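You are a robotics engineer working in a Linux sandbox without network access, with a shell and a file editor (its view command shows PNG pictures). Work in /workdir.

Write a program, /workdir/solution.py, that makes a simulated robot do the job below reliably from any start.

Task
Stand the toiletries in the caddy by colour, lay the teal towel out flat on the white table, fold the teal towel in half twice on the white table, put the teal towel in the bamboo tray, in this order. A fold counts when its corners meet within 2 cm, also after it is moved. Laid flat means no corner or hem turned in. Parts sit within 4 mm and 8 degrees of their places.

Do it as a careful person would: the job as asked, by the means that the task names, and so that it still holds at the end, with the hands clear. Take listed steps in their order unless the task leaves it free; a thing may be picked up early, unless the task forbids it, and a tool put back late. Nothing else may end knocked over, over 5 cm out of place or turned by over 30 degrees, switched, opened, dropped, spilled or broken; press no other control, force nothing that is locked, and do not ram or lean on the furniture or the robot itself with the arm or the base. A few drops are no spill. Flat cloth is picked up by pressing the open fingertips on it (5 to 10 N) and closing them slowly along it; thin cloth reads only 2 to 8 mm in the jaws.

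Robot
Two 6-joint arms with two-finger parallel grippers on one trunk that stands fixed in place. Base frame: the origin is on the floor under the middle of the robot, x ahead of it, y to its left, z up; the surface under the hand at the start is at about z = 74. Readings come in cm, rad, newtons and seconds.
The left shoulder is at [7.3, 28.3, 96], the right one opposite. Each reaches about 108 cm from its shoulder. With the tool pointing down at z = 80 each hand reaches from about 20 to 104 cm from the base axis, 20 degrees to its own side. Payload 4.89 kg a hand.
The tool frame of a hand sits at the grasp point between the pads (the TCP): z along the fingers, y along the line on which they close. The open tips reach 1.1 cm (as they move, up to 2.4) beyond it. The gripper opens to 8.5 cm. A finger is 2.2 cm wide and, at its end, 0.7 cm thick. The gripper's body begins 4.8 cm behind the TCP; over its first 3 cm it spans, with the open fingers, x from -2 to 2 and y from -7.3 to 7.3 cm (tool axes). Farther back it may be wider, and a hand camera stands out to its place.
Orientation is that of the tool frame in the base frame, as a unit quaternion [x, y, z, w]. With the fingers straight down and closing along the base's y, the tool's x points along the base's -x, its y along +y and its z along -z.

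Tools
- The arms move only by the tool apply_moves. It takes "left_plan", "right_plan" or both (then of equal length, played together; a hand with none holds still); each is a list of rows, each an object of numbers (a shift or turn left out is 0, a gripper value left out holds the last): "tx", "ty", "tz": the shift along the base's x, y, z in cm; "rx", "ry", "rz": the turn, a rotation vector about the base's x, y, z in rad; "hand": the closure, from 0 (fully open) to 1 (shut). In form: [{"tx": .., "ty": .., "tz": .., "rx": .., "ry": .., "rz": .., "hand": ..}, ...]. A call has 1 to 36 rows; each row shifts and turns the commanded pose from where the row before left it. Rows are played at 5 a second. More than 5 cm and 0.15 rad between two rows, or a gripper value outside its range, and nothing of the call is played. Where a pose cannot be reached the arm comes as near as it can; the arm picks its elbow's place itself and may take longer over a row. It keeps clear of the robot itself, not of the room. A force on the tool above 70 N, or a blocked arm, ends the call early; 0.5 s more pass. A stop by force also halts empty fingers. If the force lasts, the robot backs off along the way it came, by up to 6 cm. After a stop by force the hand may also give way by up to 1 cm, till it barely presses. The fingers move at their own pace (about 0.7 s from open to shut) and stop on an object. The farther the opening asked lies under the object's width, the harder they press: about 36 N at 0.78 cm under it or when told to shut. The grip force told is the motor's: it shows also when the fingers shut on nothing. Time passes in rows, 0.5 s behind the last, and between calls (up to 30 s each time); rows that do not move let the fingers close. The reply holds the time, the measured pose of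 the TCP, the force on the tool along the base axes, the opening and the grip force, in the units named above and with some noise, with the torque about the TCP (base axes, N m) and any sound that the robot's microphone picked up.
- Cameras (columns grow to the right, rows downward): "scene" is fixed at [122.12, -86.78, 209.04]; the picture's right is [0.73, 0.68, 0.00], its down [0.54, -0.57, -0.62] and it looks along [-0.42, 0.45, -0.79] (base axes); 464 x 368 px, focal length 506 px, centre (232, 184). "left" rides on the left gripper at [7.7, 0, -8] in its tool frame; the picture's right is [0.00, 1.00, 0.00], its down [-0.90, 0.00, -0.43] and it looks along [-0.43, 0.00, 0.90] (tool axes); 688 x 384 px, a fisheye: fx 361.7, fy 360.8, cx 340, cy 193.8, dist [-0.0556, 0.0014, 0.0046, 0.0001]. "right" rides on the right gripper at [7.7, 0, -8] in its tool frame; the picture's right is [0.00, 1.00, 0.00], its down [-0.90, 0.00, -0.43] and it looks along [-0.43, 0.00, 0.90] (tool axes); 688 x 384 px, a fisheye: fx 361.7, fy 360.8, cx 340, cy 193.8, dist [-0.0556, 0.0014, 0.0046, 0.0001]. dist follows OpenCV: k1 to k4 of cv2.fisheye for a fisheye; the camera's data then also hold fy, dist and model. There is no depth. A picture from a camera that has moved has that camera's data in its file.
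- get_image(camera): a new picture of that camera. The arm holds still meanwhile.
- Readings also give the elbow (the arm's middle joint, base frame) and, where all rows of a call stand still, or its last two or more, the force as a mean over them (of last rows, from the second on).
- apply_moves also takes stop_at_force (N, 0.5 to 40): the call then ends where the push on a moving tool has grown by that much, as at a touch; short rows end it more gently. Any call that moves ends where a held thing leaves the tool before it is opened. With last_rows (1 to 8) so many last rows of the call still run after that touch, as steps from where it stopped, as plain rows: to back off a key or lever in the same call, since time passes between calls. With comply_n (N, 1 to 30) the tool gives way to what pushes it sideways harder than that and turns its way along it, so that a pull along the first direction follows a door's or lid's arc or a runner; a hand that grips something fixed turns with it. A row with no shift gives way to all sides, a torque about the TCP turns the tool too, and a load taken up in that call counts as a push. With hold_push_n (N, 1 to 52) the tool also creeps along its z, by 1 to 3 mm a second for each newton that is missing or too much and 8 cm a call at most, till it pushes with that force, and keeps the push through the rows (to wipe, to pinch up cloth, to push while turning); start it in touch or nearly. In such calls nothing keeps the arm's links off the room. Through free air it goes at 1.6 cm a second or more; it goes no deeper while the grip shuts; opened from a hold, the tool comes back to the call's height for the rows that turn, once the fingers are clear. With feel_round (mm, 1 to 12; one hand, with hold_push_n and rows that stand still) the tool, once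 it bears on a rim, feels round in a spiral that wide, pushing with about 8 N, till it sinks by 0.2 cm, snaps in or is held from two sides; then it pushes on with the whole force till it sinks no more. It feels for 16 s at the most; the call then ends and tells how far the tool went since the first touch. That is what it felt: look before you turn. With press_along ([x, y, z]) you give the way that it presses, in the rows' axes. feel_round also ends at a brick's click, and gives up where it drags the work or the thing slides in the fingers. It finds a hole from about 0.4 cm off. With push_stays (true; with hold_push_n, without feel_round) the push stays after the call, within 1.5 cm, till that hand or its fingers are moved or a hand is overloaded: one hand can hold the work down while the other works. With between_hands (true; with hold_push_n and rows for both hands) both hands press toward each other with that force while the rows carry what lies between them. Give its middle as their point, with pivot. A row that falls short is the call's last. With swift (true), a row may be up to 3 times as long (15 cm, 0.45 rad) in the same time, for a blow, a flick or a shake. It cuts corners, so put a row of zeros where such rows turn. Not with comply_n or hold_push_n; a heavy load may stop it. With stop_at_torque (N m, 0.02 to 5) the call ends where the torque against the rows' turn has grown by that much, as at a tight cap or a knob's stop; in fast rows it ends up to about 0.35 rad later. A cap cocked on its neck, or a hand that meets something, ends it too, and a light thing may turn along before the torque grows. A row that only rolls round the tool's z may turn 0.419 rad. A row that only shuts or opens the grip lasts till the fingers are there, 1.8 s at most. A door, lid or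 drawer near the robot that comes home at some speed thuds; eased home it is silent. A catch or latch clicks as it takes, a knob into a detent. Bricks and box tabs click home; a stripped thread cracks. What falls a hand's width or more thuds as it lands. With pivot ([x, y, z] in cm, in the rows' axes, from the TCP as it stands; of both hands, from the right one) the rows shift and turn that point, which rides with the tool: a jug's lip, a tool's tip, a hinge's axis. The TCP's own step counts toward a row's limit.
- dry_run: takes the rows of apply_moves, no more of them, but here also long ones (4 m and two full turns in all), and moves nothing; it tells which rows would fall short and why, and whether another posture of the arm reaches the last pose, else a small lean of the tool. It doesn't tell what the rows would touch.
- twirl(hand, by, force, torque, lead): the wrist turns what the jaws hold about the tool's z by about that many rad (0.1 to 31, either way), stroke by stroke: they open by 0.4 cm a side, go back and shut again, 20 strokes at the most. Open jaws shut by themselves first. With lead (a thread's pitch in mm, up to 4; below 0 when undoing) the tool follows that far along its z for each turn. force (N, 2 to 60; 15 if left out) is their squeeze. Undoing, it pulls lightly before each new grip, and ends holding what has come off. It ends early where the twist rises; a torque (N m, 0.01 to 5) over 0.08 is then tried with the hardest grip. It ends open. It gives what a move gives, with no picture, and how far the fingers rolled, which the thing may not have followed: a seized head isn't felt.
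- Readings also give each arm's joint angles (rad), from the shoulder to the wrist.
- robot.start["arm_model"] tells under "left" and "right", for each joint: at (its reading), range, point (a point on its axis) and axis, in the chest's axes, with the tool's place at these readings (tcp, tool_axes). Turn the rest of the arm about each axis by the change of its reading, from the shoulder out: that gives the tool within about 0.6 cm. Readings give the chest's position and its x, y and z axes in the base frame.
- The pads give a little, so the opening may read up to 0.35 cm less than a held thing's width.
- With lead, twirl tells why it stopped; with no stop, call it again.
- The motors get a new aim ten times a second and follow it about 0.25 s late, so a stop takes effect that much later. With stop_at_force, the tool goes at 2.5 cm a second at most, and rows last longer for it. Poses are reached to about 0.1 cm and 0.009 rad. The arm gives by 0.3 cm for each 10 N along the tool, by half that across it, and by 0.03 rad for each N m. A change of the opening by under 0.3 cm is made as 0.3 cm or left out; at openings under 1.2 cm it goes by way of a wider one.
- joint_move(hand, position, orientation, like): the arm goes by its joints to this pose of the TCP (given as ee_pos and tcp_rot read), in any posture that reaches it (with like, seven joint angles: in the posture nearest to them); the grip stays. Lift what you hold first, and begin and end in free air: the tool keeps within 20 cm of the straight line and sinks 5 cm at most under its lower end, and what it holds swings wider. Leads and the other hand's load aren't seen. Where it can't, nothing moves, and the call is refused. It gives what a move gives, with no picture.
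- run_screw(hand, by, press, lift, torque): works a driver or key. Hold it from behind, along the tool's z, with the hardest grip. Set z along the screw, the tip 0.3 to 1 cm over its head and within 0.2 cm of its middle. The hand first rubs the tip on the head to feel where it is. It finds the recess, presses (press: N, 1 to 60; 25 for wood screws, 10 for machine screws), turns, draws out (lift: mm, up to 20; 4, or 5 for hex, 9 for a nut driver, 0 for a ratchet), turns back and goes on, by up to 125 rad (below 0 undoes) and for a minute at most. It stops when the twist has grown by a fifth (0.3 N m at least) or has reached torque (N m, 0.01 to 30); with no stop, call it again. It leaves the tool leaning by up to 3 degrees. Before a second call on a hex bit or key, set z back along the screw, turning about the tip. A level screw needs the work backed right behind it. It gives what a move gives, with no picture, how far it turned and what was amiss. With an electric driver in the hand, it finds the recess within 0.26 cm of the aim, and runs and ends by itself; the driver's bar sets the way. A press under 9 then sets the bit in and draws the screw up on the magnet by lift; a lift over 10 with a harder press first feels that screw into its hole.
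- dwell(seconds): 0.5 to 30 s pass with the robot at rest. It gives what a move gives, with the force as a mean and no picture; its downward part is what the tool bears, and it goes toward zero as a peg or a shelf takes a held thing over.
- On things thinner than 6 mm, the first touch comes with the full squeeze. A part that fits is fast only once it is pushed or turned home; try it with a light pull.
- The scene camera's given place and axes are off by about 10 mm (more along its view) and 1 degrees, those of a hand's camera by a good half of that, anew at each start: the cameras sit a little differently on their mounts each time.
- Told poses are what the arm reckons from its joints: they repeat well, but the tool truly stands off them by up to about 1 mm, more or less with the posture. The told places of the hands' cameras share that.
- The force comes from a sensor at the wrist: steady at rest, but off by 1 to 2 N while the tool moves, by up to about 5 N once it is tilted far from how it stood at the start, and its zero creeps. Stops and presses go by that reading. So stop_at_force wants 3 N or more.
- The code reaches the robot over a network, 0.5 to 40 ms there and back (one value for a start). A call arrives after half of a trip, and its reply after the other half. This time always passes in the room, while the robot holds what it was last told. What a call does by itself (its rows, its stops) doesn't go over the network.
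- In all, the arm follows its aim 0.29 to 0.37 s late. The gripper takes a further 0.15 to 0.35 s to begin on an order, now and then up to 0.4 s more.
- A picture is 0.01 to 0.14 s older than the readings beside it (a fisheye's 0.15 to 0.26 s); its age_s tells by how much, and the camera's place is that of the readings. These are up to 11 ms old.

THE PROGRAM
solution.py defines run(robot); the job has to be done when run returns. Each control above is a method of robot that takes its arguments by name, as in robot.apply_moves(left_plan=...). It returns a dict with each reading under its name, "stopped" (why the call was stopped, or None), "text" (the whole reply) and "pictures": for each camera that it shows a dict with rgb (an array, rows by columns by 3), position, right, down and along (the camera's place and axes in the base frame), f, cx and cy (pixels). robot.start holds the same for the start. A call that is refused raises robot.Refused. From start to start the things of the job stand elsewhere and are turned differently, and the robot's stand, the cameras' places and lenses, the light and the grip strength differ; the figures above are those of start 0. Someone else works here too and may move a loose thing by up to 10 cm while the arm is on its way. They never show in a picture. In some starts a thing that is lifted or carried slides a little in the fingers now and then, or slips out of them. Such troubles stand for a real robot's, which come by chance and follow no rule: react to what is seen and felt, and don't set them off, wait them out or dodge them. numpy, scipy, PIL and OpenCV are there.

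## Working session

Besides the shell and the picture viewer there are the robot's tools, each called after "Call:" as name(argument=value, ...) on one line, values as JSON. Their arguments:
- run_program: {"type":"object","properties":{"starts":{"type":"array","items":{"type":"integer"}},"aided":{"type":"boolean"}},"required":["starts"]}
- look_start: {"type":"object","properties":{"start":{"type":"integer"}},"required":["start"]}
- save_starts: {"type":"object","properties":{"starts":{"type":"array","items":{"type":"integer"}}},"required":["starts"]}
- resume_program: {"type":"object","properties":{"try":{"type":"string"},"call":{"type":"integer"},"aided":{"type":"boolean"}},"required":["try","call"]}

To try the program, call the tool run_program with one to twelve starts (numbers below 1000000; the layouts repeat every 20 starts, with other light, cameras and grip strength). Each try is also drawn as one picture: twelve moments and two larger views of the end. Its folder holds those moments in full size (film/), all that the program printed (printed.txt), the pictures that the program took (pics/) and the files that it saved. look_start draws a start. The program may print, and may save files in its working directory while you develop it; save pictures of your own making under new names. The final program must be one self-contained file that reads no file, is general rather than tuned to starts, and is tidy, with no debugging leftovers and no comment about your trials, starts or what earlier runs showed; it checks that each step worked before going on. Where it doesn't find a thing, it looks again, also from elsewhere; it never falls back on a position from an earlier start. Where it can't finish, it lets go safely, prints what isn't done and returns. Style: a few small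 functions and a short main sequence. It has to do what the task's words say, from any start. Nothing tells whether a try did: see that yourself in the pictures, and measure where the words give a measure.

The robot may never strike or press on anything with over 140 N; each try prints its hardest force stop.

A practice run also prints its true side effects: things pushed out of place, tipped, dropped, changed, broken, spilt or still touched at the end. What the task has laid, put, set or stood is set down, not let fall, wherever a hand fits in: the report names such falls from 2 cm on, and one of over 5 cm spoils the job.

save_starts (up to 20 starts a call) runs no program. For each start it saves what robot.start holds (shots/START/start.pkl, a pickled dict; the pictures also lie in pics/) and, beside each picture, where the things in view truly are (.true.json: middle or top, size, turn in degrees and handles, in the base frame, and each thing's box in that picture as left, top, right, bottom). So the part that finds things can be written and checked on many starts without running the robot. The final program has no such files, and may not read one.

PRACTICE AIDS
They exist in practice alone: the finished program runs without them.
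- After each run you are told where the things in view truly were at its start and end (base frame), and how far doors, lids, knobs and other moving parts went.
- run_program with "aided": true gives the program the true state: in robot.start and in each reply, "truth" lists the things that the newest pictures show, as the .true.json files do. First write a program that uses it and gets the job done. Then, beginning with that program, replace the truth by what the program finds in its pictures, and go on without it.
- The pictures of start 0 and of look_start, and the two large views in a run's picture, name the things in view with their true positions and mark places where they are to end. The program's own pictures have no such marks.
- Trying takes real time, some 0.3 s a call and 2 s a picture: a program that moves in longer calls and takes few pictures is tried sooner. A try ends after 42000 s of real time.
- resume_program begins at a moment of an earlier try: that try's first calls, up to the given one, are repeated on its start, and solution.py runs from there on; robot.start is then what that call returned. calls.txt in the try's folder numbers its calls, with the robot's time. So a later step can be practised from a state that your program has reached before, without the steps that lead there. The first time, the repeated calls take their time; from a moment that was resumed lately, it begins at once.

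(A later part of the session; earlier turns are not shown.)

```bash
cd /workdir; cat src/c_view.py; cat src/d_find.py
```

```text
# ---------------------------------------------------------------- pictures

COLOURS = {  # hue in degrees, its spread, and the saturation at a thing's outline
    "teal": (181, 22, 0.25), "orange": (19, 6.5, 0.42), "purple": (276, 24, 0.24), "yellow": (46, 8.5, 0.36),
    "pink": (340, 20, 0.20), "wood": (29.3, 5, 0.40), "bamboo": (36, 8, 0.20), "blue": (222, 12, 0.5),
}


def ramp(value, middle, width):
    return np.clip((value - middle) / width + 0.5, 0, 1)


class View:
    """A picture, with its colours balanced on the white table and its camera's mount corrected."""

    def __init__(self, picture, mount=None):
        self.picture = picture
        rgb = cv2.GaussianBlur(picture["rgb"].astype(np.float32), (0, 0), 0.7)
        some = rgb[::4, ::4].reshape(-1, 3)
        grey = some[(np.ptp(some, axis=1) < 0.25 * some.max(1)) & (some.max(1) > 60)]
        white = np.median(grey[grey.sum(1) >= np.median(grey.sum(1))], 0) if len(grey) > 200 else np.float32(150)
        self.rgb = rgb / white
        self.hue, self.saturation, self.value = cv2.split(cv2.cvtColor(self.rgb, cv2.COLOR_RGB2HSV))
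        self.clear = self.past_fingers() if "dist" in picture else np.ones_like(self.value)
        self.remount(np.zeros(6) if mount is None else mount)

    def past_fingers(self):
        """1 where the picture shows the room, 0 on the hand's own fingers and the lens's dark rim."""
        dark = (self.value < 0.24) & (self.saturation * self.value < 0.07)
        dark[:215, 45:-45] = False
        dark = cv2.morphologyEx(dark.astype(np.uint8), cv2.MORPH_OPEN, np.ones((3, 3)))
        labels = cv2.connectedComponents(dark)[1]
        own = np.isin(labels, labels[[0, -1]]) & (dark > 0)
        grey = (self.saturation < 0.2) & (self.value < 0.62)
        own |= grey & (cv2.morphologyEx(own.astype(np.uint8), cv2.MORPH_CLOSE, np.ones((1, 25))) > 0)
        return 1 - cv2.dilate(own.astype(np.float32), np.ones((5, 5)))

    def remount(self, mount):
        """Shift and turn the camera from its told place by mount, given in its own axes."""
        u, _, v = np.linalg.svd([self.picture[name] for name in ("right", "down", "along")])
        self.position = self.picture["position"] + mount[:3] @ u @ v
        self.axes = Rotation.from_rotvec(mount[3:]).as_matrix() @ u @ v

    def bend(self, angle):
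        k, a2 = self.picture["dist"], angle * angle
        return 1 + a2 * (k[0] + a2 * (k[1] + a2 * (k[2] + a2 * k[3])))

    def project(self, points):
        p, c = self.picture, (np.asarray(points, float) - self.position) @ self.axes.T
        if "dist" in p:
            aside = np.hypot(c[..., 0], c[..., 1]) + 1e-9
            angle = np.minimum(np.arctan2(aside, c[..., 2]), 1.5)
            scale = angle * self.bend(angle) / aside
        else:
            scale = 1 / np.maximum(c[..., 2], 1)
        return c[..., :2] * scale[..., None] * [p["f"], p.get("fy", p["f"])] + [p["cx"], p["cy"]]

    def on_plane(self, pixels, z):
        """Where the rays of these pixels meet the level plane at height z."""
        p = self.picture
        c = (np.asarray(pixels, float) - [p["cx"], p["cy"]]) / [p["f"], p.get("fy", p["f"])]
        if "dist" in p:
            angle = aside = norm(c) + 1e-9
            for _ in range(6):
                angle = aside / self.bend(angle)
            rays = lifted(c * (np.sin(angle) / aside)[..., None], np.cos(angle)) @ self.axes
        else:
            rays = lifted(c, 1) @ self.axes
        return self.position + rays * ((z - self.position[2]) / np.minimum(rays[..., 2], -1e-3))[..., None]

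    def colour(self, name):
        """How surely each pixel has this colour, from 0 to 1."""
        hue, spread, saturation = COLOURS[name]
        return (ramp(-np.abs(wrap(self.hue - hue, 360)), -spread, spread / 2) * ramp(self.value, 0.09, 0.06)
                * ramp(self.saturation, saturation, saturation))

    def tint(self, name):
        """How much of this colour each pixel holds; unlike colour(), it blends evenly across an edge."""
        return self.saturation * self.value * np.cos(np.radians(self.hue - COLOURS[name][0]))

    def sample(self, image, points):
        """The image's values at a two-dimensional array of points of the room; 0 outside the picture."""
        return pick(image, self.project(points))


def pick(image, pixels):
    pixels = pixels.astype(np.float32)
    return cv2.remap(image.astype(np.float32), pixels[..., 0], pixels[..., 1], cv2.INTER_LINEAR)


def evidence(views, name, points):
    """From -1 to 1 for each point: whether the views that see it find this colour there."""
    votes = sum(view.sample((2 * view.colour(name) - 1) * view.clear, points) for view in views)
    return votes / np.maximum(sum(view.sample(view.clear, points) for view in views), 1)


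def match_edges(view, name, pixels, outward, reach):
    """Where, within reach of these pixels, this colour ends toward outward; and for which that is clear."""
    offsets = np.arange(-reach - 2, reach + 2.1, 0.5)
    lines = pixels[:, None] + offsets[:, None] * outward[:, None]
    inside = np.max([pick(view.colour(name), lines - back * outward[:, None]) for back in (3, 6)], 0) > 0.5
    fall = -ndimage.gaussian_filter1d(pick(view.tint(name), lines), 2, axis=1, order=1)
    rows, peak = np.arange(len(pixels)), (fall * inside)[:, 4:-4].argmax(1) + 4
    a, b, c = (fall[rows, peak + k] for k in (-1, 0, 1))
    found = pixels + outward * (offsets[peak] + 0.25 * (a - c) / np.minimum(a - 2 * b + c, -1e-6))[:, None]
    free = pick(view.clear, found[:, None] + np.array([-3.0, 3.0])[:, None] * outward[:, None]).min(1) > 0.99
    return found, (b > 0.005) & (b >= np.maximum(a, c)) & inside[rows, peak] & free


def fit(misses, start, first, spread, scale, rounds=5):
    """Least squares on misses in pixels that discounts those beyond scale and keeps within about spread of first."""
    x = np.array(start, float)
    for _ in range(rounds):
        miss = misses(x)
        slopes = np.stack([misses(x + 0.01 * step) - miss for step in np.diag(spread)], 1) / 0.01
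        weighted = slopes.T / (1 + (miss / scale) ** 2) / 4
        x -= spread * np.linalg.solve(weighted @ slopes + np.eye(len(x)), weighted @ miss + (x - first) / spread)
    return x


def on_table(room, xy, margin=0.0):
    return ((xy[..., :2] > room.low + margin) & (xy[..., :2] < room.high - margin)).all(-1)


def in_box(xy, frame, size):
    """Which points lie in the rectangle of this size whose middle and direction are frame."""
    return (np.abs(turned(xy[..., :2] - frame[:2], -frame[2])) < np.asarray(size)[:2] / 2).all(-1)


def box_posts(frame, size, top, radius):
    """Posts that fill a box on the table."""
    along, across = (np.linspace(radius - s / 2, s / 2 - radius, int(s / radius)) for s in size[:2])
    xy = frame[:2] + turned(list(itertools.product(along, across)), frame[2])
    return lifted(lifted(xy, radius * 1.15), top)


def find_shape(room, views, name, z, pattern, angles, cell=0.4, reach=20):
    """Middle and direction at which a coloured shape, given as pattern(xy) from -1 to 1, fits best."""
    points = grid(room.low - reach, room.high + reach, cell)
    seen = evidence(views, name, lifted(points, z)) * on_table(room, points, -1)
    local, best = grid([-reach] * 2, [reach + cell / 2] * 2, cell), (0, np.zeros(3))
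    for angle in angles:
        shape = pattern(turned(local, -angle)).astype(np.float32)
        scores = cv2.matchTemplate(seen.astype(np.float32), shape, cv2.TM_CCORR) / np.abs(shape).sum()
        index = np.unravel_index(scores.argmax(), scores.shape)
        if scores[index] > best[0]:
            best = scores[index], np.r_[room.low + cell * np.array(index), angle]
    return best


# ---------------------------------------------------------------- the table and the tray

TABLE_SIZE = np.array([68.0, 118.0])
TRAY_SIZE, TRAY_FLOOR, TRAY_RIM = (29.0, 22.0), TABLE_Z + 0.5, TABLE_Z + 2.4


def find_table(room, views, cell=0.5):
    """Set the table's place from the four straight edges where white ends."""
    low, (depth, length) = np.array([10.0, -90.0]), (TABLE_SIZE / cell).astype(int)
    points = lifted(grid(low, [125, 90], cell), TABLE_Z)
    steps = counts = 0
    for view in views:
        seen = cv2.erode(view.sample(view.clear, points), np.ones((7, 7))) > 0.99
        white = ndimage.gaussian_filter(view.sample(view.rgb.min(2), points), 1)
        steps, counts = steps + np.clip(np.gradient(white), -0.03, 0.03) * seen, counts + seen
    ahead, aside = (ndimage.gaussian_filter(step / np.maximum(counts, 1), 1.5) for step in steps)
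    ahead, aside = (ahead[:-depth] - ahead[depth:]).cumsum(1), (aside[:, :-length] - aside[:, length:]).cumsum(0)
    scores = ahead[:, length:] - ahead[:, :-length] + aside[depth:] - aside[:-depth]
    room.low = low + cell * np.array(np.unravel_index(scores.argmax(), scores.shape))
    room.high = room.low + TABLE_SIZE


def find_tray(room, views):
    """The tray's middle and direction, or None."""
    def pattern(xy):
        inside, near = (in_box(xy, np.zeros(3), np.add(TRAY_SIZE, by)) for by in (0, 5))
        return 2.0 * inside - near - 0.8 * in_box(xy, np.zeros(3), np.subtract(TRAY_SIZE, 6))

    score, frame = find_shape(room, views, "bamboo", TRAY_RIM, pattern, np.radians(np.arange(-90, 90, 3)), reach=22)
    if score < 0.4:
        return None
    room.posts["tray"] = tray_posts(frame)
    return frame


def tray_posts(frame):
    """Thin posts along the tray's rim, and low ones that mark its floor as taken."""
    ends = np.array([[1, 1], [-1, 1], [-1, -1], [1, -1]]) * np.subtract(TRAY_SIZE, 0.8) / 2
    rim = frame[:2] + turned(np.linspace(ends, np.roll(ends, 1, 0), 18, endpoint=False).reshape(-1, 2), frame[2])
    return np.vstack([lifted(lifted(rim, 0.7), TRAY_RIM), box_posts(frame, TRAY_SIZE, TABLE_Z - 2, 3.0)])


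def find_vase(room, views):
    points = grid(room.low, room.high, 0.5)
    blue = ndimage.gaussian_filter(evidence(views, "blue", lifted(points, TABLE_Z + 6)) + 1, 6) / 2
    if blue.max() > 0.4:
        room.posts["vase"] = np.array([[*points[np.unravel_index(blue.argmax(), blue.shape)], 7.0, TABLE_Z + 15.5]])


# ---------------------------------------------------------------- finding the caddy

CADDY_SIZE, CADDY_TOP, CADDY_FLOOR = (25.6, 7.2), TABLE_Z + 3.6, TABLE_Z + 0.8
SOAP = "pink"
SIZES = {SOAP: (2.2, 4.8, 6.6), "yellow": (2.8, 2.8, 8.4), "purple": (3.0, 3.0, 8.8),
         "orange": (3.2, 3.2, 9.2), "teal": (3.6, 3.6, 10.0)}
PLACES = {SOAP: 10.0, "yellow": 5.0, "purple": 0.0, "orange": -5.0, "teal": -10.0}  # along the caddy
HOLES = [(PLACES[name], size[0] + 0.2) for name, size in SIZES.items() if name != SOAP]
SLOT = (2.4, 5.0)


def caddy_pattern(xy):
    holes = in_box(xy, np.array([PLACES[SOAP], 0, 0]), SLOT)
    for place, width in HOLES:
        holes |= norm(xy - [place, 0]) < width / 2
    return 2.0 * (in_box(xy, np.zeros(3), CADDY_SIZE) & ~holes) - in_box(xy, np.zeros(3), np.add(CADDY_SIZE, 2))


def caddy_edges():
    """Points on the edges of the caddy's top, in its own axes, and the directions that lead off the wood."""
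    ring = unit(np.arange(24) * np.pi / 12)
    edges = [np.c_[[place, 0] + ring * width / 2, -ring] for place, width in HOLES]
    for middle, size, sense in (((0, 0), CADDY_SIZE, 1), ((PLACES[SOAP], 0), SLOT, -1)):
        for normal in unit(np.arange(4) * np.pi / 2).round():
            length = np.abs(normal[::-1]) @ size
            along = np.linspace(0.4 - length / 2, length / 2 - 0.4, int(2 * length ** 0.8))[:, None] * normal[::-1]
            edges.append(np.c_[middle + normal * size / 2 + along, np.tile(sense * normal, (len(along), 1))])
    return np.split(np.vstack(edges), 2, axis=1)


def on_caddy(frame, xy, z=CADDY_TOP):
    return lifted(frame[:2] + turned(xy, frame[2]), z)


def match_caddy(view, frame, reach):
    """The caddy's edge points that the view shows, the pixels where they are, and the edges' normals there."""
    points, normals = caddy_edges()
    pixels, off, along = (view.project(on_caddy(frame, points + 0.01 * step))
                          for step in (0, normals, turned(normals, np.pi / 2)))
    outward = turned(along - pixels, np.pi / 2) / norm(along - pixels)[:, None]
    outward *= np.sign((outward * (off - pixels)).sum(1))[:, None]
    found, good = match_edges(view, "wood", pixels, outward, reach)
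    return points[good], found[good], outward[good]


def fit_caddy(views, frame, mount=None, reaches=(10, 4, 2)):
    """Fit the caddy's place, and the camera's mount if one is given, to the edges in the views.

    Returns the place, the mount, and for each view the number of edge points that fit.
    """
    def misses(x):
        if mount is not None:
            for view in views:
                view.remount(x[3:])
        return [((view.project(on_caddy(x[:3], points)) - found) * outward).sum(1)
                for view, (points, found, outward) in zip(views, matches)]

    x = first = np.r_[frame, [] if mount is None else mount]
    spread = np.array([3, 3, 0.3, 0.5, 0.5, 0.5, 0.01, 0.01, 0.01])[:len(x)]
    for reach in reaches:
        matches = [match_caddy(view, x[:3], reach) for view in views]
        x = fit(lambda x: np.concatenate(misses(x)), x, first, spread, reach / 4)
    return x[:3], x[3:], [(np.abs(m) < 1.5).sum() for m in misses(x)]


def find_caddy(room, views):
    """The caddy's middle and the direction of its slot, roughly, or None."""
    score, frame = find_shape(room, views, "wood", CADDY_TOP, caddy_pattern, np.radians(np.arange(0, 360, 4)), reach=16)
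    return frame if score > 0.25 else None


# ---------------------------------------------------------------- finding the toiletries

class Item:
    """A toiletry, named by its colour, with the middle of its foot and its own axes as columns."""

    seated = False

    def __init__(self, name, foot, axes):
        self.name, self.foot, self.axes, self.size = name, np.asarray(foot, float), axes, np.array(SIZES[name])

    def at(self, points):
        return self.foot + np.asarray(points) @ self.axes.T

    def middle(self):
        return self.at([0, 0, self.size[2] / 2])

    def stands(self):
        return self.axes[2, 2] > 0.9

    def corners(self):
        """Points that span its coloured part, in its own axes."""
        width, _, height = self.size
        if self.name == SOAP:
            return np.array(list(itertools.product((-0.5, 0.5), (-0.5, 0.5), (0, 1)))) * self.size
        rings = ((width / 2, 0), (width / 2, 0.68 * height), (1.0, 0.82 * height))
        return np.vstack([lifted(radius * unit(np.arange(32) * np.pi / 16), z) for radius, z in rings])

    def shifted(self, x):
        """The item moved over the table by x and y, and turned about its middle."""
        turn = Rotation.from_euler("z", x[2]).as_matrix()
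        return Item(self.name, self.middle() + lifted(x[:2], 0) + turn @ (self.foot - self.middle()), turn @ self.axes)

    def posts(self):
        long = max((0, 1), key=lambda k: self.size[k]) if self.stands() else 2
        radius, top = self.size[0] / 2, self.at(self.corners())[:, 2].max()
        reach = max(self.size[long] / 2 - radius, 0) * self.axes[:2, long]
        xy = self.middle()[:2] + np.outer((-1, 0, 1), reach)
        if self.stands():
            return lifted(lifted(xy, radius * (1.3 if self.name == SOAP else 1)), self.at([0, 0, self.size[2]])[2])
        return lifted(lifted(xy, self.size[1] * 0.6), top)


def outline(view, item):
    """Points on the item's outline in the view: in its own axes, their pixels, and the outward normals."""
    corners = item.corners()
    seen = (item.at(corners) - view.position) @ view.axes.T
    hull = cv2.convexHull(np.float32(seen[:, :2] / np.maximum(seen[:, 2:], 1)), returnPoints=False)[:, 0]
    ring = corners[np.r_[hull, hull[0]]]
    run = np.r_[0, norm(np.diff(view.project(item.at(ring)), axis=0)).cumsum()]
    points = np.stack([np.interp(np.linspace(0, run[-1], 90, endpoint=False), run, c) for c in ring.T], 1)
    pixels = view.project(item.at(points))
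    outward = turned(np.roll(pixels, -1, 0) - np.roll(pixels, 1, 0), -np.pi / 2)
    return points, pixels, outward / (norm(outward)[:, None] + 1e-9)


def fit_item(views, item, reaches=(14, 8, 4, 2)):
    """Fit a resting item to its outlines. Returns it and how well it explains the views, from 0 to 1."""
    def misses(x):
        return np.concatenate([((view.project(item.shifted(x).at(points)) - found) * outward).sum(1)
                               for view, points, found, outward in matches])

    x, spread = np.zeros(3), np.array([3, 3, 0.5 if item.name == SOAP or not item.stands() else 0.001])
    for reach in reaches:
        matches, spill = [], []
        for view in views:
            points, pixels, outward = outline(view, item.shifted(x))
            found, good = match_edges(view, item.name, pixels, outward, reach)
            matches.append((view, points[good], found[good], outward[good]))
            spill.append(pick(view.colour(item.name), (pixels + 4 * outward)[None]))
        x = fit(misses, x, 0, spread, reach / 3, 3)
    return item.shifted(x), (np.abs(misses(x)) < 1.6).sum() / np.size(spill) - np.mean(spill)


def resting_guesses(view, name, pixels):
    """The ways in which an item might stand or lie so as to show in these pixels."""
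    width, depth, height = SIZES[name]
    xy = view.on_plane(pixels.mean(0), TABLE_Z + (0.5 if name == SOAP else 0.42) * height)[:2]
    for yaw in np.arange(6 if name == SOAP else 1) * np.pi / 6:
        yield Item(name, [*xy, TABLE_Z], Rotation.from_euler("z", yaw).as_matrix())
    for roll, thick in ((0, width), (np.pi / 2, depth))[:2 if name == SOAP else 1]:
        flat = view.on_plane(pixels, TABLE_Z + thick / 2)
        long = np.linalg.eigh(np.cov(flat[:, :2].T))[1][:, 1]
        vivid = np.cov(flat[:, :2] @ long, view.saturation[tuple(pixels[:, ::-1].astype(int).T)])[0, 1]
        for sense in (np.sign(vivid),) if name == SOAP else (1, -1):  # the soap is pale toward its foot
            axes = Rotation.from_euler("zyz", [roll, np.pi / 2, heading(sense * long)]).as_matrix()
            yield Item(name, flat.mean(0) - (0.5 if name == SOAP else 0.38) * height * axes[:, 2], axes)


def find_item(room, view, name):
    """The toiletry of this colour on the table as the view shows it, or None, and how well it fits."""
    mask = (view.colour(name) * view.clear > 0.5).astype(np.uint8)
    mask = cv2.morphologyEx(cv2.morphologyEx(mask, cv2.MORPH_OPEN, np.ones((3, 3))), cv2.MORPH_CLOSE, np.ones((9, 9)))
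    count, labels, stats, middles = cv2.connectedComponentsWithStats(mask)
    spots = view.on_plane(middles, TABLE_Z + 3)
    areas = stats[:, 4] * (norm(spots - view.position) / view.picture["f"]) ** 2
    likely = on_table(room, spots, -1) & (areas > 3) & (areas < 70) & ~in_box(spots, room.caddy, CADDY_SIZE)
    best = None, 0.3
    for label in [k for k in np.argsort(-areas) if k and likely[k]][:3]:
        for guess in resting_guesses(view, name, np.argwhere(labels == label)[:, ::-1].astype(float)):
            item, score = fit_item([view], guess)
            score -= 0.0 if item.stands() else 0.08
            if score > best[1] and not in_box(item.middle(), room.caddy, np.add(CADDY_SIZE, 1)):
                best = item, score
    return best


def right_way_round(views, bottle):
    """The lying bottle as it is or end for end, whichever fits better and has a brighter place for its white cap."""
    cap = np.outer((0.88, 0.92, 0.96), [0, 0, bottle.size[2]])[None]
    other = Item(bottle.name, bottle.at([0, 0, 0.8 * bottle.size[2]]), bottle.axes * [1, -1, -1])
    items, scores = zip(*(fit_item(views, guess) for guess in (bottle, other)))
    bright = [np.mean([view.sample(view.rgb.min(2), item.at(cap) + 0.7 * UP) for view in views]) for item in items]
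    return items[np.argmax(np.add(scores, np.multiply(0.4, bright)))]
```

```bash
cd /workdir; cat src/e_items.py
```

```text
# ---------------------------------------------------------------- getting to know the room

ASIDE = {LEFT: posed([48, 34], 114), RIGHT: posed([48, -42], 114)}
GRIP_HEIGHT = 4.2    # the fingertips, above a toiletry's foot
SQUEEZE = -0.6       # the least reckoned clearance with which the fingers still feel their way down


def survey(arms):
    """Find the table and what is on it, and learn how the hand cameras truly sit."""
    room = arms.room
    views = [View(arms.robot.start["pictures"][hand]) for hand in BOTH]
    for x, y, pitch in ((46, 23, 0.6), (58, 24, 0.3), (50, 16, 0.0), (42, 20, 0.3)):
        arms.move({hand: [posed([x, y * SIDE[hand]], 108, 0, pitch)] for hand in BOTH})
        views += [arms.look(hand) for hand in BOTH]
        find_table(room, views)
        find_vase(room, views)
        room.tray, room.caddy = find_tray(room, views), find_caddy(room, views[::2])
        if len(views) > 4 and room.tray is not None and room.caddy is not None:
            break
    else:
        raise Trouble("the tray or the caddy is not to be seen")
    calibrate(arms, RIGHT, ((45, 1.2, 0, 0), (30, 1.6, 0, 6), (32, 0, 0.44, -5), (35, -1.6, 0.7, 0)))
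    arms.travel({RIGHT: ASIDE[RIGHT]})
    views = views[::2] + calibrate(arms, LEFT, ((38, 0, 0.44, 0), (25, 2.0, 0.44, 7), (25, 0, 0.2, -7),
                                                (25, -0.8, 0, 7), (25, -2.0, 0.44, -7)))
    for view in views:
        view.remount(arms.mount[LEFT])
    for name in SIZES:
        remember(room, name, max((find_item(room, view, name) for view in views), key=lambda found: found[1])[0])
    cells = grid(room.low, room.high, 2.0)
    room.posts["towel"] = lifted(lifted(cells[evidence(views, "teal", lifted(cells, TABLE_Z + 1)) > 0], 1), TABLE_Z - 2)


def calibrate(arms, hand, stands):
    """Look at the caddy from these distances, yaws, pitches and offsets, and fit the camera's mount."""
    room = arms.room
    if hand == RIGHT:
        arms.travel({LEFT: posed([66, 28], 112)})
    for _ in range(3):
        views = [arms.inspect(hand, on_caddy(room.caddy, [0, 0]) + aside * lifted(unit(yaw + np.pi / 2), 0),
                              distance, yaw, pitch) for distance, yaw, pitch, aside in stands]
        frame = find_caddy(room, views[-2:])
        frame, mount, counts = fit_caddy(views, room.caddy if frame is None else frame, np.zeros(6), (20, 10, 4, 2))
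        log("cal", hand, mount[:3], np.degrees(mount[3:]), counts, caddy_error(frame))  #D
        if max(counts) > 90:
            set_caddy(room, frame)
        if sorted(counts)[1] > 90:
            arms.mount[hand] = mount
            return views
    raise Trouble(f"the {hand} camera does not get a good look at the caddy")


def set_caddy(room, frame):
    room.caddy = frame
    room.posts["caddy"] = box_posts(frame, CADDY_SIZE, CADDY_TOP, 1.8)
    for name, item in room.items.items():
        if item.seated:
            remember(room, name, seat(room, name))


def remember(room, name, item):
    room.items.pop(name, None) if item is None else room.items.update({name: item})
    room.posts[name] = np.zeros((0, 4)) if item is None else item.posts()


def seat(room, name):
    """The toiletry as it stands in its own place in the caddy."""
    item = Item(name, on_caddy(room.caddy, [PLACES[name], 0], CADDY_FLOOR),
                Rotation.from_euler("z", room.caddy[2]).as_matrix())
    item.seated = True
    return item


def track_caddy(arms, view):
    """Correct the caddy's place by this view, or look for it anew. Returns whether it was where expected."""
    room = arms.room
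    frame, _, (count,) = fit_caddy([view], room.caddy, reaches=(6, 3, 2))
    log("   caddy", count, caddy_error(frame))  #D
    if count >= 40:
        set_caddy(room, frame)
        return True
    for yaw in (0, 1.2, -1.2):
        view = arms.inspect(LEFT, on_caddy(room.caddy, [0, 0]), 40, yaw, 0.2, floor=CRUISE_Z + 3)
        frame = find_caddy(room, [view])
        if frame is not None:
            frame, _, (count,) = fit_caddy([view], frame)
            if count >= 50:
                there = norm(frame - room.caddy) < 0.5
                set_caddy(room, frame)
                return there
    raise Trouble("the caddy is not to be seen")


def locate(arms, name):
    """Find a toiletry on the table and fix its place from two sides: where it was last seen, else anywhere."""
    room = arms.room
    spots = [[x, y] for y in (0.8, 0.55, 0.25) for x in (0.25, 0.7)] * TABLE_SIZE + room.low
    stands = [(lifted(spot, TABLE_Z), 42, 0) for spot in spots]
    if name in room.items:
        stands = [(room.items[name].middle(), distance, yaw) for distance, yaw in ((23, 0.7), (38, -0.5))] + stands
    for point, distance, yaw in stands:
        views = [arms.inspect(LEFT, point, distance, yaw, -0.1)]
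        item = find_item(room, views[0], name)[0]
        for turn in (-1.5, 1.5, -0.7):
            if item is None:
                break
            views.append(arms.inspect(LEFT, item.middle(), 22, yaw + turn, -0.1))
            again = find_item(room, views[-1], name)[0]
            for guess in (again, item) if again else (item,):
                both, score = fit_item(views[-2:], guess, (6, 4, 2))
                log("   both", round(score, 2), both.stands(), item_error(both))  #D
                if score > 0.42 and (both.stands() or again and not (item.stands() or again.stands())):
                    remember(room, name, both if both.stands() or name == SOAP else right_way_round(views[-2:], both))
                    return room.items[name]
            item = again or item
    raise Trouble(f"the {name} toiletry is not to be seen")


# ---------------------------------------------------------------- standing the toiletries in the caddy

def way_down(arms, item, poses, widths):
    """For each pose that grips this item, the clearance on the way down to it with these openings."""
    but = (item.name, "caddy") if item.seated else (item.name,)
    return np.array([min(arms.room.clearance(LEFT, [raised(pose, up) for up in (0, 3, 7, 13)], width, but).min(), 1.6)
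                     for pose, width in zip(poses, np.broadcast_to(widths, len(poses)))])


def upright_grips(item, pitch):
    """Poses that grip a standing item at this pitch, and the width that each holds."""
    step = np.pi / 2 if item.name == SOAP else np.pi / 12
    yaws = np.arange(-np.pi, np.pi, step) + heading(item.axes[:, 0]) % step * (item.name == SOAP)
    across = np.abs(np.sin(yaws - heading(item.axes[:, 0]))) > 0.7
    return posed(item.foot[:2], item.foot[2] + GRIP_HEIGHT, yaws, pitch), np.where(across, item.size[0], item.size[1])


def plan_grip(arms, item, pitches=(0, 0.2, 0.4, -0.2, 0.6, -0.4)):
    """The best way to take a standing item and put it in its place: clearance, both poses and the width held."""
    best, goal = None, seat(arms.room, item.name)
    for pitch in pitches:
        (takes, widths), (puts, put_widths) = upright_grips(item, pitch), upright_grips(goal, pitch)
        take_gaps, put_gaps = way_down(arms, item, takes, widths + 2.2), way_down(arms, goal, puts, put_widths + 1.0)
        gaps = np.minimum.outer(take_gaps, put_gaps) - 9 * np.not_equal.outer(widths, put_widths)
        turns = np.abs(np.subtract.outer(takes[:, 3], puts[:, 3])) + np.abs(takes[:, 3:4]) + np.abs(puts[:, 3])
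        scores = gaps + 0.2 * np.add.outer(take_gaps, put_gaps) - 0.8 * abs(pitch) - 0.04 * turns - 0.1 * put_widths
        i, j = np.unravel_index(scores.argmax(), scores.shape)
        if best is None or scores[i, j] > best[0]:
            best = scores[i, j], gaps[i, j], takes[i], puts[j], widths[i]
    return best[1:]


def holds(arms, width):
    return abs(arms.width(LEFT) - width + 0.1) < 0.45


def let_go(arms, width):
    """Open a little, so that the item can right itself between the fingers, and rise."""
    arms.grip([LEFT], [width + 0.3] * 3 + [width + 1.0])
    arms.move({LEFT: [at_height(arms.pose[LEFT], max(CRUISE_Z, arms.pose[LEFT][2]))]}, step=2.0)


def take(arms, item, pose, width):
    """Grip the item, if a last look finds it still in its place. Returns whether it is held."""
    opening = min(width + 2.2, OPEN)
    arms.travel({LEFT: raised(pose, 9)}, width=opening)
    seen, score = fit_item([arms.look(LEFT)], item, (8, 4, 2))
    log("   over", round(score, 2), item_error(seen))  #D
    if score < 0.12 or norm(seen.middle() - item.middle()) > 0.7:
        return False
    if not arms.move({LEFT: [pose]}, step=1.5, stop_at_force=5):
        arms.grip([LEFT], np.linspace(width + 1.4, width - 0.8, 6))
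        log("   grip", arms.width(LEFT), width)  #D
        if holds(arms, width):
            return True
    let_go(arms, opening - 1.0)
    return False


def set_down(arms, pose, width):
    """Set the held item on the table by this pose, or else where the hand is, feeling for the table."""
    if holds(arms, width):
        with contextlib.suppress(Trouble):
            arms.travel({LEFT: raised(pose, 3)}, step=2.5)
    if holds(arms, width):
        arms.move({LEFT: [at_height(arms.pose[LEFT], min(pose[2], arms.pose[LEFT][2]) - 1)]}, step=0.2, stop_at_force=4)
    let_go(arms, width)


def rim_contact(arms):
    """Press the held item lightly on what stops it, and tell from the torque where on its foot that is."""
    loads = []
    for by in (-0.13, 0.55):
        arms.move({LEFT: [raised(arms.pose[LEFT], by)]})
        arms.reply = arms.robot.dwell(seconds=0.5)
        loads.append(np.r_[arms.force(LEFT), arms.reply["left_ft_torque"]])
    force, torque = np.split(loads[0] - loads[1], 2)
    foot = TIP * tool_axes(arms.pose[LEFT])[:, 2] - GRIP_HEIGHT * UP
    log("      load", force, torque)  #D
    return np.cross(UP, 100 * torque - np.cross(foot, force))[:2] / max(force[2], 1) * (force[2] > 1)


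def ease_in(arms, name, pose, width):
    """Lower the item into its hole; where it meets the rim, lift it and shift away from there."""
    rim = pose[2] + CADDY_TOP - CADDY_FLOOR
    pose, last = raised(pose, -0.5), np.zeros(2)
    for _ in range(14):
        arms.move({LEFT: [at_height(pose, arms.pose[LEFT][2])]})
        arms.move({LEFT: [pose]}, step=0.15, stop_at_force=4)
        log("   down", round(arms.pose[LEFT][2] - rim, 2), truth_offset(name))  #D
        if not holds(arms, width):
            return False
        if arms.pose[LEFT][2] < rim - 1.0:
            arms.grip([LEFT], [width - 0.8] * 3, hold_push_n=4, press_along=[0, 0, -1])
            return True
        contact = turned(rim_contact(arms), -arms.room.caddy[2]) / SIZES[name][:2]
        away = -contact / (norm(contact) + 1e-6)
        log("      away", away, contact)  #D
        pose[:2] += turned(away * (0.17 if away @ last > 0.7 else 0.1), arms.room.caddy[2])
        last = away
    arms.move({LEFT: [at_height(arms.pose[LEFT], CRUISE_Z)]}, step=2.0)
    return False


def square_up(arms, soap, width):
    """Close once on the two faces of the soap that are not this far apart: that sets it true to the hand."""
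    poses, widths = map(np.concatenate, zip(*(upright_grips(soap, pitch) for pitch in (0, 0.3, -0.3))))
    gaps = way_down(arms, soap, poses, widths + 2.2) - 9 * (widths == width)
    k = np.argmax(gaps - np.abs(poses[:, 3:5]) @ [0.04, 0.8])
    if gaps[k] > 0.3 and take(arms, soap, poses[k], widths[k]):
        let_go(arms, widths[k])


def line_up(arms, name, put, width):
    """Bring the held item down to just over its hole, looking at the caddy twice. Returns the pose that seats it."""
    room, yaw = arms.room, put[3] - arms.room.caddy[2]
    arms.travel({LEFT: at_height(put, CRUISE_Z)}, step=2.2)
    for above in (5.0, 1.3):
        if not (holds(arms, width) and track_caddy(arms, arms.look(LEFT))):
            raise Trouble("the toiletry has slipped or the caddy has moved")
        put = np.r_[seat(room, name).at([0, 0, GRIP_HEIGHT]), put[3] + wrap(room.caddy[2] + yaw - put[3]), put[4:]]
        arms.move({LEFT: [at_height(put, arms.pose[LEFT][2])]}, step=2.2)
        arms.move({LEFT: [at_height(put, CADDY_TOP + GRIP_HEIGHT + above)]}, step=1.0, stop_at_force=5)
    return put


def stow(arms, item):
    """Take a standing item to its place in the caddy, or else put it back. Returns whether it went home."""
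    gap, pose, put, width = plan_grip(arms, item)
    log(item.name, item_error(item), "gap", round(gap, 2), pose, put, width)  #D
    if gap < SQUEEZE:
        raise Trouble(f"there is no room to take the {item.name} toiletry")
    if item.name == SOAP:
        square_up(arms, item, width)
    if not take(arms, item, pose, width):
        return False
    with contextlib.suppress(Trouble):
        if ease_in(arms, item.name, line_up(arms, item.name, put, width), width):
            let_go(arms, width)
            return True
    set_down(arms, pose, width)
    return False


def plan_righting(arms, item, width, lean, sense):
    """Clearance and poses to take a lying item by a grip that leans toward its top and to set it on a free spot.

    From a good lean it is swung upright; else it is laid there so that it can be taken that way next.
    """
    room, point, upright = arms.room, item.at([0, 0, GRIP_HEIGHT - 0.8]), lean > 0.3
    pose = posed(point[:2], max(TABLE_Z + 0.5 + 0.8 * abs(lean), point[2] - 0.6),
                 heading(sense * item.axes[:, 2]), sense * lean)
    spots = grid([35, -10], [80, 40], 5).reshape(-1, 2)
    z, pitch = (TABLE_Z + GRIP_HEIGHT - 0.8, sense * (lean - np.pi / 2)) if upright else pose[[2, 4]]
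    puts = posed(spots[np.argsort(-room.free_gap(spots))[:16], None], z, np.arange(-3, 3.1, 0.5), pitch).reshape(-1, 6)
    then = raised(puts, 7) if upright else posed(puts[:, :2], z + 0.7, puts[:, 3], sense * 0.8)
    gaps = np.min([room.clearance(LEFT, poses, width + 1, [item.name]) for poses in (puts, raised(puts, 14), then)], 0)
    k = np.argmax(np.minimum(gaps, 3) + 0.3 * np.minimum(room.free_gap(puts[:, :2]), 10)
                  - 0.05 * norm(puts[:, :2] - [55, 15]) - 0.1 * abs(puts[:, 3] - pose[3]))
    return min(way_down(arms, item, [pose], width + 2.2)[0], gaps[k]), upright, pose, puts[k]


def stand_up(arms, item):
    """Set a lying item on its foot, or at least move it to where that can be done."""
    width = item.size[1 if abs(item.axes[2, 0]) > 0.7 else 0]
    plans = [plan_righting(arms, item, width, lean, sense) for lean in (0.8, 0.6, 0.4, 0, -0.3, -0.6) for sense in (1, -1)]
    gap, upright, pose, put = max(plans, key=lambda plan: min(plan[0], 1.2) + 0.8 * plan[1])
    log(item.name, "lies", item_error(item), "gap", round(gap, 2), pose, put)  #D
    if gap < SQUEEZE:
        raise Trouble(f"there is no room to take the {item.name} toiletry")
    if take(arms, item, pose, width):
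        set_down(arms, put, width)
        remember(arms.room, item.name, Item(item.name, lifted(put[:2], TABLE_Z), np.eye(3)))


def is_seated(arms, name):
    """Whether the item's colour shows where it would stand in the caddy, from one side or the other."""
    for turn in (np.pi / 2, -np.pi / 2, np.pi / 2):
        view = arms.inspect(LEFT, seat(arms.room, name).middle(), 24, wrap(arms.room.caddy[2] + turn), 0.0)
        if track_caddy(arms, view):
            item = seat(arms.room, name)
            facing = item.size[0] / 2 * unit(heading(view.position - item.foot))
            body = item.foot + np.linspace([[0, 0, 0.6], [*facing, 3.2]], [[0, 0, 3], [*facing, 0.68 * item.size[2]]], 9)
            seen = fit_item([view], item, (4, 2))[0]
            log("   seated", evidence([view], name, body).T.ravel().round(1), seen.foot - item.foot, truth_offset(name))  #D
            if (evidence([view], name, body) > 0.3).sum() >= 4 and norm(seen.foot - item.foot) < 0.6:
                return True
    return False


def stand_toiletries(arms):
    """Put each toiletry in its place, those that are easy to get at first, and try again where it fails."""
    room, tries = arms.room, dict.fromkeys(SIZES, 0)

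    def ease(name):
        item = room.items.get(name)
        return (min(plan_grip(arms, item)[0], 1.0) if item and item.stands() else 0) - 0.3 * tries[name]

    while left := [name for name in SIZES if name not in room.items or not room.items[name].seated]:
        name = max(left, key=ease)
        tries[name] += 1
        if tries[name] > 12:
            raise Trouble(f"the {name} toiletry would not go into the caddy")
        try:
            item = locate(arms, name)
            if not item.stands():
                stand_up(arms, item)
            elif stow(arms, item):
                remember(room, name, seat(room, name))
        except Trouble as trouble:
            log("TROUBLE", trouble)  #D
            tries[name] += 3
            if is_seated(arms, name):
                remember(room, name, seat(room, name))
        if name in room.items and room.items[name].seated and not is_seated(arms, name):
            remember(room, name, None)
    room.posts.pop("towel", None)
```

```bash
cd /workdir; cat dev/head.py dev/res.py dev/track.py dev/dbg.py dev/main_x8.py dev/tc.py; head -c 600 dev/caddies.py
```

```text
import json, pickle, gzip
def which():
    c = _S['T']['caddy']['centre']
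    return int(np.argmin([norm(np.subtract(c[:2], p)) for p in _CADDIES]))
_X = {'on': False, 'u': 0.0, 'v': 1, 'order': [0, 1, 2, 3], 'id': '', 'par': {}}
def rec(tag, **more):
    t = _S['T']['teal towel']; C = towel_truth()[_X['order']]
    R = np.c_[turned(C[:, :2] - C[0, :2], -_X['u']) * [1, _X['v']], C[:, 2] - 74]
    log(tag, R.round(1).tolist(), t['lies_open'], t['top_z'], more or '')
    with open('rec.jsonl', 'a') as f: print(json.dumps(dict(id=_X['id'], call=_S['n'], tag=tag.strip(), R=R.round(2).tolist(), C=C.tolist(), u=float(_X['u']), open=t['lies_open'], top=t['top_z'], par=_X['par'], **more), default=lambda x: np.asarray(x).tolist()), file=f)
def keep(arms, view, hand, tag):
    with gzip.open(f"v_{_X['id']}_{tag}.pkz", 'wb') as f: pickle.dump(dict(pic=view.picture, mount=arms.mount[hand], C=towel_truth()[_X['order']], pose=dict(arms.pose), tray=arms.room.tray), f)
def DEBUG(arms, tag, hands, **more):
    if _X['on']:
        v = arms.look(hands[0], 0.5); rec(_X['on'] + tag.strip(), w=[arms.width(h) for h in hands], g=[arms.reply[h + '_grip_force'] for h in hands], pose=[arms.pose[h].round(2) for h in hands], **more); keep(arms, v, hands[0], _X['on'] + tag.strip())
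def box(cloth):
    r = cloth.rectangle()
    if r is None: r = cv2.boxPoints(cv2.minAreaRect(cloth.outline.astype(np.float32))).astype(float)
    return r
def frame_of(corners, length):
    k = min(range(2), key=lambda k: abs(sides(corners)[[k, k + 2]].mean() - length))
    a, b, c, d = np.roll(corners, -k, 0)
    return (a + d) / 2, (b + c) / 2, (a + b) / 2, (c + d) / 2
def run_in(room, across):
    way = room.tray[2] + np.pi / 2 * across
    return way + np.pi * (unit(way) @ (room.tray[:2] - (room.low + room.high) / 2) < 0)
def close_ups(arms, cloth, f):
    C = towel_truth()[_X['order']]; c = C[:2 if f == 1 else 4].mean(0); hand = LEFT if c[1] > 0 else RIGHT; yaw = heading(cloth.middle - c[:2])
    arms.travel({h: ASIDE[h] for h in BOTH if h != hand})
    for k, (turn, pitch, distance) in enumerate(((0, -0.4, 24), (0, 0.3, 22))[:1 if f == 1 else 2]):
        keep(arms, arms.inspect(hand, c, distance, wrap(yaw + turn), pitch, floor=80), hand, f'{f}close{k}')

def resumed(robot):
    room = Room(); arms = Arms(robot, room); robot.get_image(camera='scene')
    tb = np.array([65.0, -5.0]); room.low, room.high = tb - [34, 59], tb + [34, 59]
    set_caddy(room, np.array([45.3, 37.3, 1.5533430342749532])); room.posts['vase'] = np.array([[*(tb + [25, 45]), 7, 89.5]])
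    room.tray = np.r_[tb + [-15, -37.5], 0]; room.posts['tray'] = tray_posts(room.tray)
    for k in SIZES: remember(room, k, seat(room, k))
    arms.mount = {h: np.array(v) for h, v in {'right': [0.16, 0.02, -0.49, 0.0047, 0.0058, 0.004], 'left': [-0.37, -0.49, 1.7, 0.0037, 0.0054, -0.0037]}.items()}
    return arms

def g1(a): return ' '.join(f'{v:.1f}' for v in np.ravel(a))
def TRACK(stage, centre, a, b, **more):
    if 'teal towel' not in _S['T']: return
    C = towel_truth()[:, :2] - centre
    if stage == 1:
        _X.update(order=sorted(range(4), key=lambda k: (C[k] @ unit(b) < 0, C[k] @ unit(a) < 0)), u=a, v=np.sign(np.sin(b - a)), on='1'); _X['o1'] = _X['order']; rec('1before', mid=centre, **more)
    elif stage == 2:
        o = _X.get('o1') or sorted(range(4), key=lambda k: (C[k] @ unit(a) < 0, towel_truth()[k, 2]))
        _X.update(order=[o[0], o[1], o[3], o[2]], u=a, v=np.sign(np.sin(b - a)), on='2'); rec('2before', mid=centre, **more)
    elif stage == 3: _X['on'] = '3'; rec('3before', **more)
    else: _X['u'] += a
def views(arms, cloth, tag, which=(0, 1, 2), corners=slice(0, 4)):
    C = towel_truth()[_X['order']]; c = C[corners].mean(0); hand = LEFT if c[1] > 3 else RIGHT; yaw = heading(cloth.middle - c[:2])
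    arms.travel({h: ASIDE[h] for h in BOTH if h != hand})
    for k, (p, yaw, pitch, distance) in enumerate(((c, 0, LOOK_DOWN, 24), (lifted(cloth.middle, 75), 0, LOOK_DOWN, 32), (c, wrap(yaw), -0.35, 22))):
        if k in which: keep(arms, arms.inspect(hand, p, distance, yaw, pitch, floor=80), hand, f'{tag}view{k}')


# ---- dev only
import time as _time, traceback as _tb
np.set_printoptions(precision=2, suppress=True, linewidth=220)
_NAMES = {'teal': 'shampoo miniature', 'orange': 'shower gel miniature', 'purple': 'lotion miniature', 'yellow': 'after-sun miniature', 'pink': 'wrapped soap'}
_S = {'T': {}, 't': 0, 'n': 0, 't0': _time.time(), 'pic': 0}
class _Spy:
    def __init__(s, r):
        s._r = r; s.start = r.start; s.Refused = r.Refused; s._note(r.start)
    def _note(s, rep):
        if isinstance(rep, dict):
            _S['t'] = rep.get('time', _S['t'])
            for t in rep.get('truth') or []: _S['T'].setdefault(t['name'], {}).update(t)
    def __getattr__(s, k):
        f = getattr(s._r, k)
        def g(*a, **kw):
            rep = f(*a, **kw); _S['n'] += 1; s._note(rep)
            if k == 'apply_moves' and rep.get('stopped') and 'stop_at_force' not in kw: log('!! stopped', rep['stopped'])
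            return rep
        return g
def log(*a):
    with open('log.txt', 'a') as f: print(f"{_S['n']}/{_S['t']:.0f}", *[(np.round(x, 2) if isinstance(x, float) else [int(v) for v in x] if isinstance(x, list) and x and isinstance(x[0], np.integer) else x) for x in a], file=f)
def caddy_error(c):
    t = _S['T'].get('caddy')
    return t and np.r_[c[:2] - t['centre'][:2], np.degrees(wrap(c[2] - np.radians(t['yaw'])))]
def item_error(it):
    t = _S['T'].get(_NAMES[it.name])
    return t and (str(np.round(it.middle() - t['centre'], 2)) + (f" tilt{t['tilt']}" if t['tilt'] else ''))
def truth_offset(name):
    t, c = _S['T'].get(_NAMES[name]), _S['T'].get('caddy')
    return t and c and (np.r_[turned(np.subtract(t['centre'][:2], c['centre'][:2]), -np.radians(c['yaw'])) - [PLACES[name], 0], t['foot_top_z'][0] - 74], t['tilt'], (t['yaw'] - c['yaw']) % 180 if name == 'pink' else '')
def towel_truth():
    t = _S['T'].get('teal towel')
    return t and np.array(t['own_corners'])
_run = run
def run(robot):
    try: _run(_Spy(robot))
    except Exception: log(_tb.format_exc()); print('EXC', _tb.format_exc()[-300:])
    log('wall', round(_time.time() - _S['t0']))
N = 60
def params(i):
    pick = lambda j, opts: opts[np.random.default_rng(j + 100 * (i // 12)).permutation(12)[i % 12] % len(opts)]
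    d2 = pick(5, (3.2, 4.0, 5.0))
    d3, aside = pick(8, ((7.0, 2.5), (7.0, 4.0), (7.0, 0.0), (5.5, 2.5)))
    return dict(shift1=pick(1, (0.0, 0.45, 0.7)), skew=0, pre=pick(2, (0.8, 1.05, 1.05)), slant=0, d2=d2, gap2=pick(3, (1.2, 1.2, 0.9)), shift2=pick(6, (0.9, 1.4)), inset2=pick(7, (2.0, 2.8)), open2=pick(11, (3.0, 3.8)),
                d3=d3, gap3=pick(9, (0.0, 1.25)), aside=aside, roll3=pick(12, (0.5, 0.8)), pat=pick(10, (0, 0, 8)))
def cycle(arms, i):
    let_go_at = np.zeros((0, 2)); P = params(i); Q.update(P); _X.update(on=False, id=i, par=P); log('PAR', i, P); room = arms.room
    for tries in range(16):
        cloth = see_towel(arms); r = cloth.rectangle(); log('SEEN', _S['T']['teal towel']['lies_open'], None if r is None else sides(r))
        if r is not None and (np.sort(sides(r)) > np.repeat(TOWEL, 2) - 1.0 - 0.8 * (tries > 3)).all(): break
        let_go_at = spread(arms, cloth, let_go_at, tries)
    else: return
    _X['order'] = [0, 1, 2, 3]; rec('0done', box=sides(r).round(1), tries=tries)
    def done(f):
        cloth = see_towel(arms); rec(f'{f}done', area=round(cloth.area), box=cloth.box(_X['u']), rect=cloth.rectangle() is not None, z=cloth.z); np.save(f'o_{i}_{f}.npy', cloth.outline)
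        return cloth, towel_truth()[_X['order']][:, :2]
    crease = fold_once(arms, cloth); cloth, C = done(1); over = toward_robot(crease)
    views(arms, cloth, '1', (1,))
    if max(norm(C[0] - C[1]), norm(C[2] - C[3])) > 3: return
    fold_twice(arms, cloth, crease); cloth, C = done(2)
    if np.ptp(C, axis=0).max() > 8: return
    if P['pat']: pat(arms, cloth, crease, over, P['pat'])
    views(arms, cloth, '2')
    tray = find_tray(room, [arms.inspect(RIGHT, lifted(room.tray[:2], TABLE_Z), 40)]); room.tray = room.tray if tray is None else tray
    put_in_tray(arms, cloth, crease, over); cloth, C = done(3); views(arms, cloth, '3')
def run(robot):
    if 'resumed' in globals(): return cycle(resumed(robot), CYCLE)
    arms = Arms(robot, Room()); room = arms.room
    survey(arms); n = which()
    try: stand_toiletries(arms)
    except Trouble as e: log('TROUBLE', e)
    room.posts.pop("towel", None)
    for k in range(N // 12):
        try: cycle(arms, (n + 8) % 20 % 12 + 12 * k)
        except Exception as e: log('TROUBLE', _tb.format_exc()); release(arms, BOTH)
        if _time.time() - _S['t0'] > 7500: break
from lib import *
def top_corner(view, corner, axes, z, thr=0.018):
    """Where the top layer ends, near this corner of the outline: at the first sharp fall in brightness along both axes."""
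    shade = np.log(view.value + 0.02) + view.colour("teal") * (view.colour("teal") < 2) * 0
    teal = cv2.morphologyEx(view.colour("teal").astype(np.float32), cv2.MORPH_CLOSE, np.ones((7, 7)))
    shade = np.log(view.value * teal + 0.05)
    steps, slants, lines = grid([-6, -5.5], [1.5, -1.9], [0.05, 0.25]), np.linspace(-0.25, 0.25, 11), []
    for out, side in (axes, axes[::-1]):
        points = np.array([corner + steps @ [out, side + slant * out] for slant in slants])
        falls = -ndimage.gaussian_filter1d([view.sample(shade, lifted(p, z)) for p in points], 1.2, 1, order=1)
        falls = np.median(np.minimum(falls, 0.1), 2) * 0.5 + 0.5 * np.minimum(falls, 0.1).mean(2)
        first = np.argmax(falls.max(0) > thr)
        k, j = np.unravel_index(falls[:, first:first + 20].argmax(), falls[:, first:first + 20].shape)
        lines.append((steps[first + j, 0, 0], slants[k], falls[k, first + j]))
    (x, a, s), (y, b, t) = lines
    return corner + np.linalg.solve([[1, -a], [-b, 1]], [x, y]) @ axes, s, t
def top_corner(view, corner, axes, z, thr=0.018):
    teal = cv2.morphologyEx(view.colour("teal").astype(np.float32), cv2.MORPH_CLOSE, np.ones((7, 7)))
    shade = np.log(view.value * teal + 0.05)
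    steps, slants, lines = grid([-6, -1.75], [1.5, 1.8], [0.05, 0.25]), np.linspace(-0.25, 0.25, 11), []
    for out, side in (axes, axes[::-1]):
        bands = [view.sample(shade, lifted(corner - 3.7 * side + steps @ [out, side + slant * out], z)) for slant in slants]
        falls = -ndimage.gaussian_filter1d(np.mean(bands, 2), 1.2, order=1)
        best = falls.max(0)
        j = np.argmax((best > thr) & (best == ndimage.maximum_filter1d(best, 11)))
        lines.append((steps[j, 0, 0], slants[falls[:, j].argmax()], best[j], best[:max(j-8,1)].max()))
    (x, a, s, s0), (y, b, t, t0) = lines
    return corner + np.linalg.solve([[1, -a], [-b, 1]], [x + 3.7 * a, y + 3.7 * b]) @ axes, (s, t), (s0, t0)

_CADDIES = [[53.5, 26.5], [34.2, 19.7], [44.2, 20.3], [31.3, 33.1], [41.0, 23.0], [35.0, 43.9], [43.4, 41.5], [29.0, 18.0], [35.8, 46.2], [35.2, 35.1], [32.8, 34.5], [51.3, 38.1], [41.6, 44.9], [37.6, 19.9], [38.6, 25.8], [35.9, 23.6], [41.8, 47.5], [39.9, 25.9], [45.3, 37.3], [36.2, 18.3]]
```

Call:
resume_program(try="035_start38", call=366, aided=true)

```text
start 38: the program ran to its end; ended at 671 s after 36 calls; force stops 0; side effects: none; picture: runs/039_start38/film.png
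truly, at the start (base frame, cm): caddy middle [45.3, 37.3, 75.8], turned 89.0 degrees; shampoo miniature middle [63.8, 43.8, 79.0], turned -124.0 degrees; shower gel miniature middle [62.3, 27.2, 78.6], turned 53.0 degrees; lotion miniature middle [68.7, 8.4, 78.4], turned -4.0 degrees; after-sun miniature middle [41.3, 17.1, 78.2], turned 111.0 degrees; wrapped soap middle [74.8, 24.5, 77.3], turned -31.0 degrees; teal towel middle [49.2, -9.2, 76.1], its own corners [[43.7, 0.8, 74.5], [41.0, -10.1, 74.5], [40.0, -21.0, 74.6], [45.9, -1.0, 79.2]], 28% lying open; white table top [65.0, -5.0, 74.0], turned -90.0 degrees; bamboo tray top [50.0, -42.5, 74.5], turned -90.0 degrees; round vase middle [90.0, 40.0, 81.6], turned -90.0 degrees
truly, at the end (base frame, cm): caddy middle [45.3, 37.3, 75.8], turned 89.0 degrees; shampoo miniature middle [45.1, 27.3, 79.8], turned -124.0 degrees; shower gel miniature middle [45.2, 32.3, 79.4], turned 54.0 degrees; lotion miniature middle [45.3, 37.3, 79.2], turned -4.0 degrees; after-sun miniature middle [45.4, 42.3, 79.0], turned 111.0 degrees; wrapped soap middle [45.5, 47.4, 78.1], turned -91.0 degrees; teal towel middle [51.2, -43.8, 75.7], its own corners [[60.8, -51.4, 75.4], [60.7, -51.1, 74.8], [59.5, -50.9, 77.0], [60.5, -51.8, 75.9]], 26% lying open; white table top [65.0, -5.0, 74.0], turned -90.0 degrees; bamboo tray top [50.0, -42.5, 74.5], turned -90.0 degrees; bamboo tray middle [50.0, -42.5, 75.2], turned -90.0 degrees
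8 3before c0 45.6 -23.5 x 0.6 0.2 -0.2 y 0.2 0.5 -0.8 z 0.3 0.9 1.4 2.6 w  g   -0.15
18 3pinched c0 45.6 -23.2 x 0.6 0.2 -0.4 y 0.3 0.5 -0.7 z 0.3 0.9 1.4 2.5 w 1.0 g 15.9  
22 3runin c0 88.0 -50.4 x 0.6 0.0 -0.7 y 0.3 0.6 -0.6 z 0.3 0.9 1.4 2.4 w 0.8 g 21.8  
25 3down c0 60.7 -51.1 x 0.1 -0.2 -1.2 y 0.3 0.7 -0.2 z 0.8 1.4 1.9 3.1 w 0.8 g 22.0  
36 3done c0 60.7 -51.1 x 0.1 -0.2 -1.2 y 0.3 0.7 -0.2 z 0.8 1.4 1.9 3.0 w  g
```

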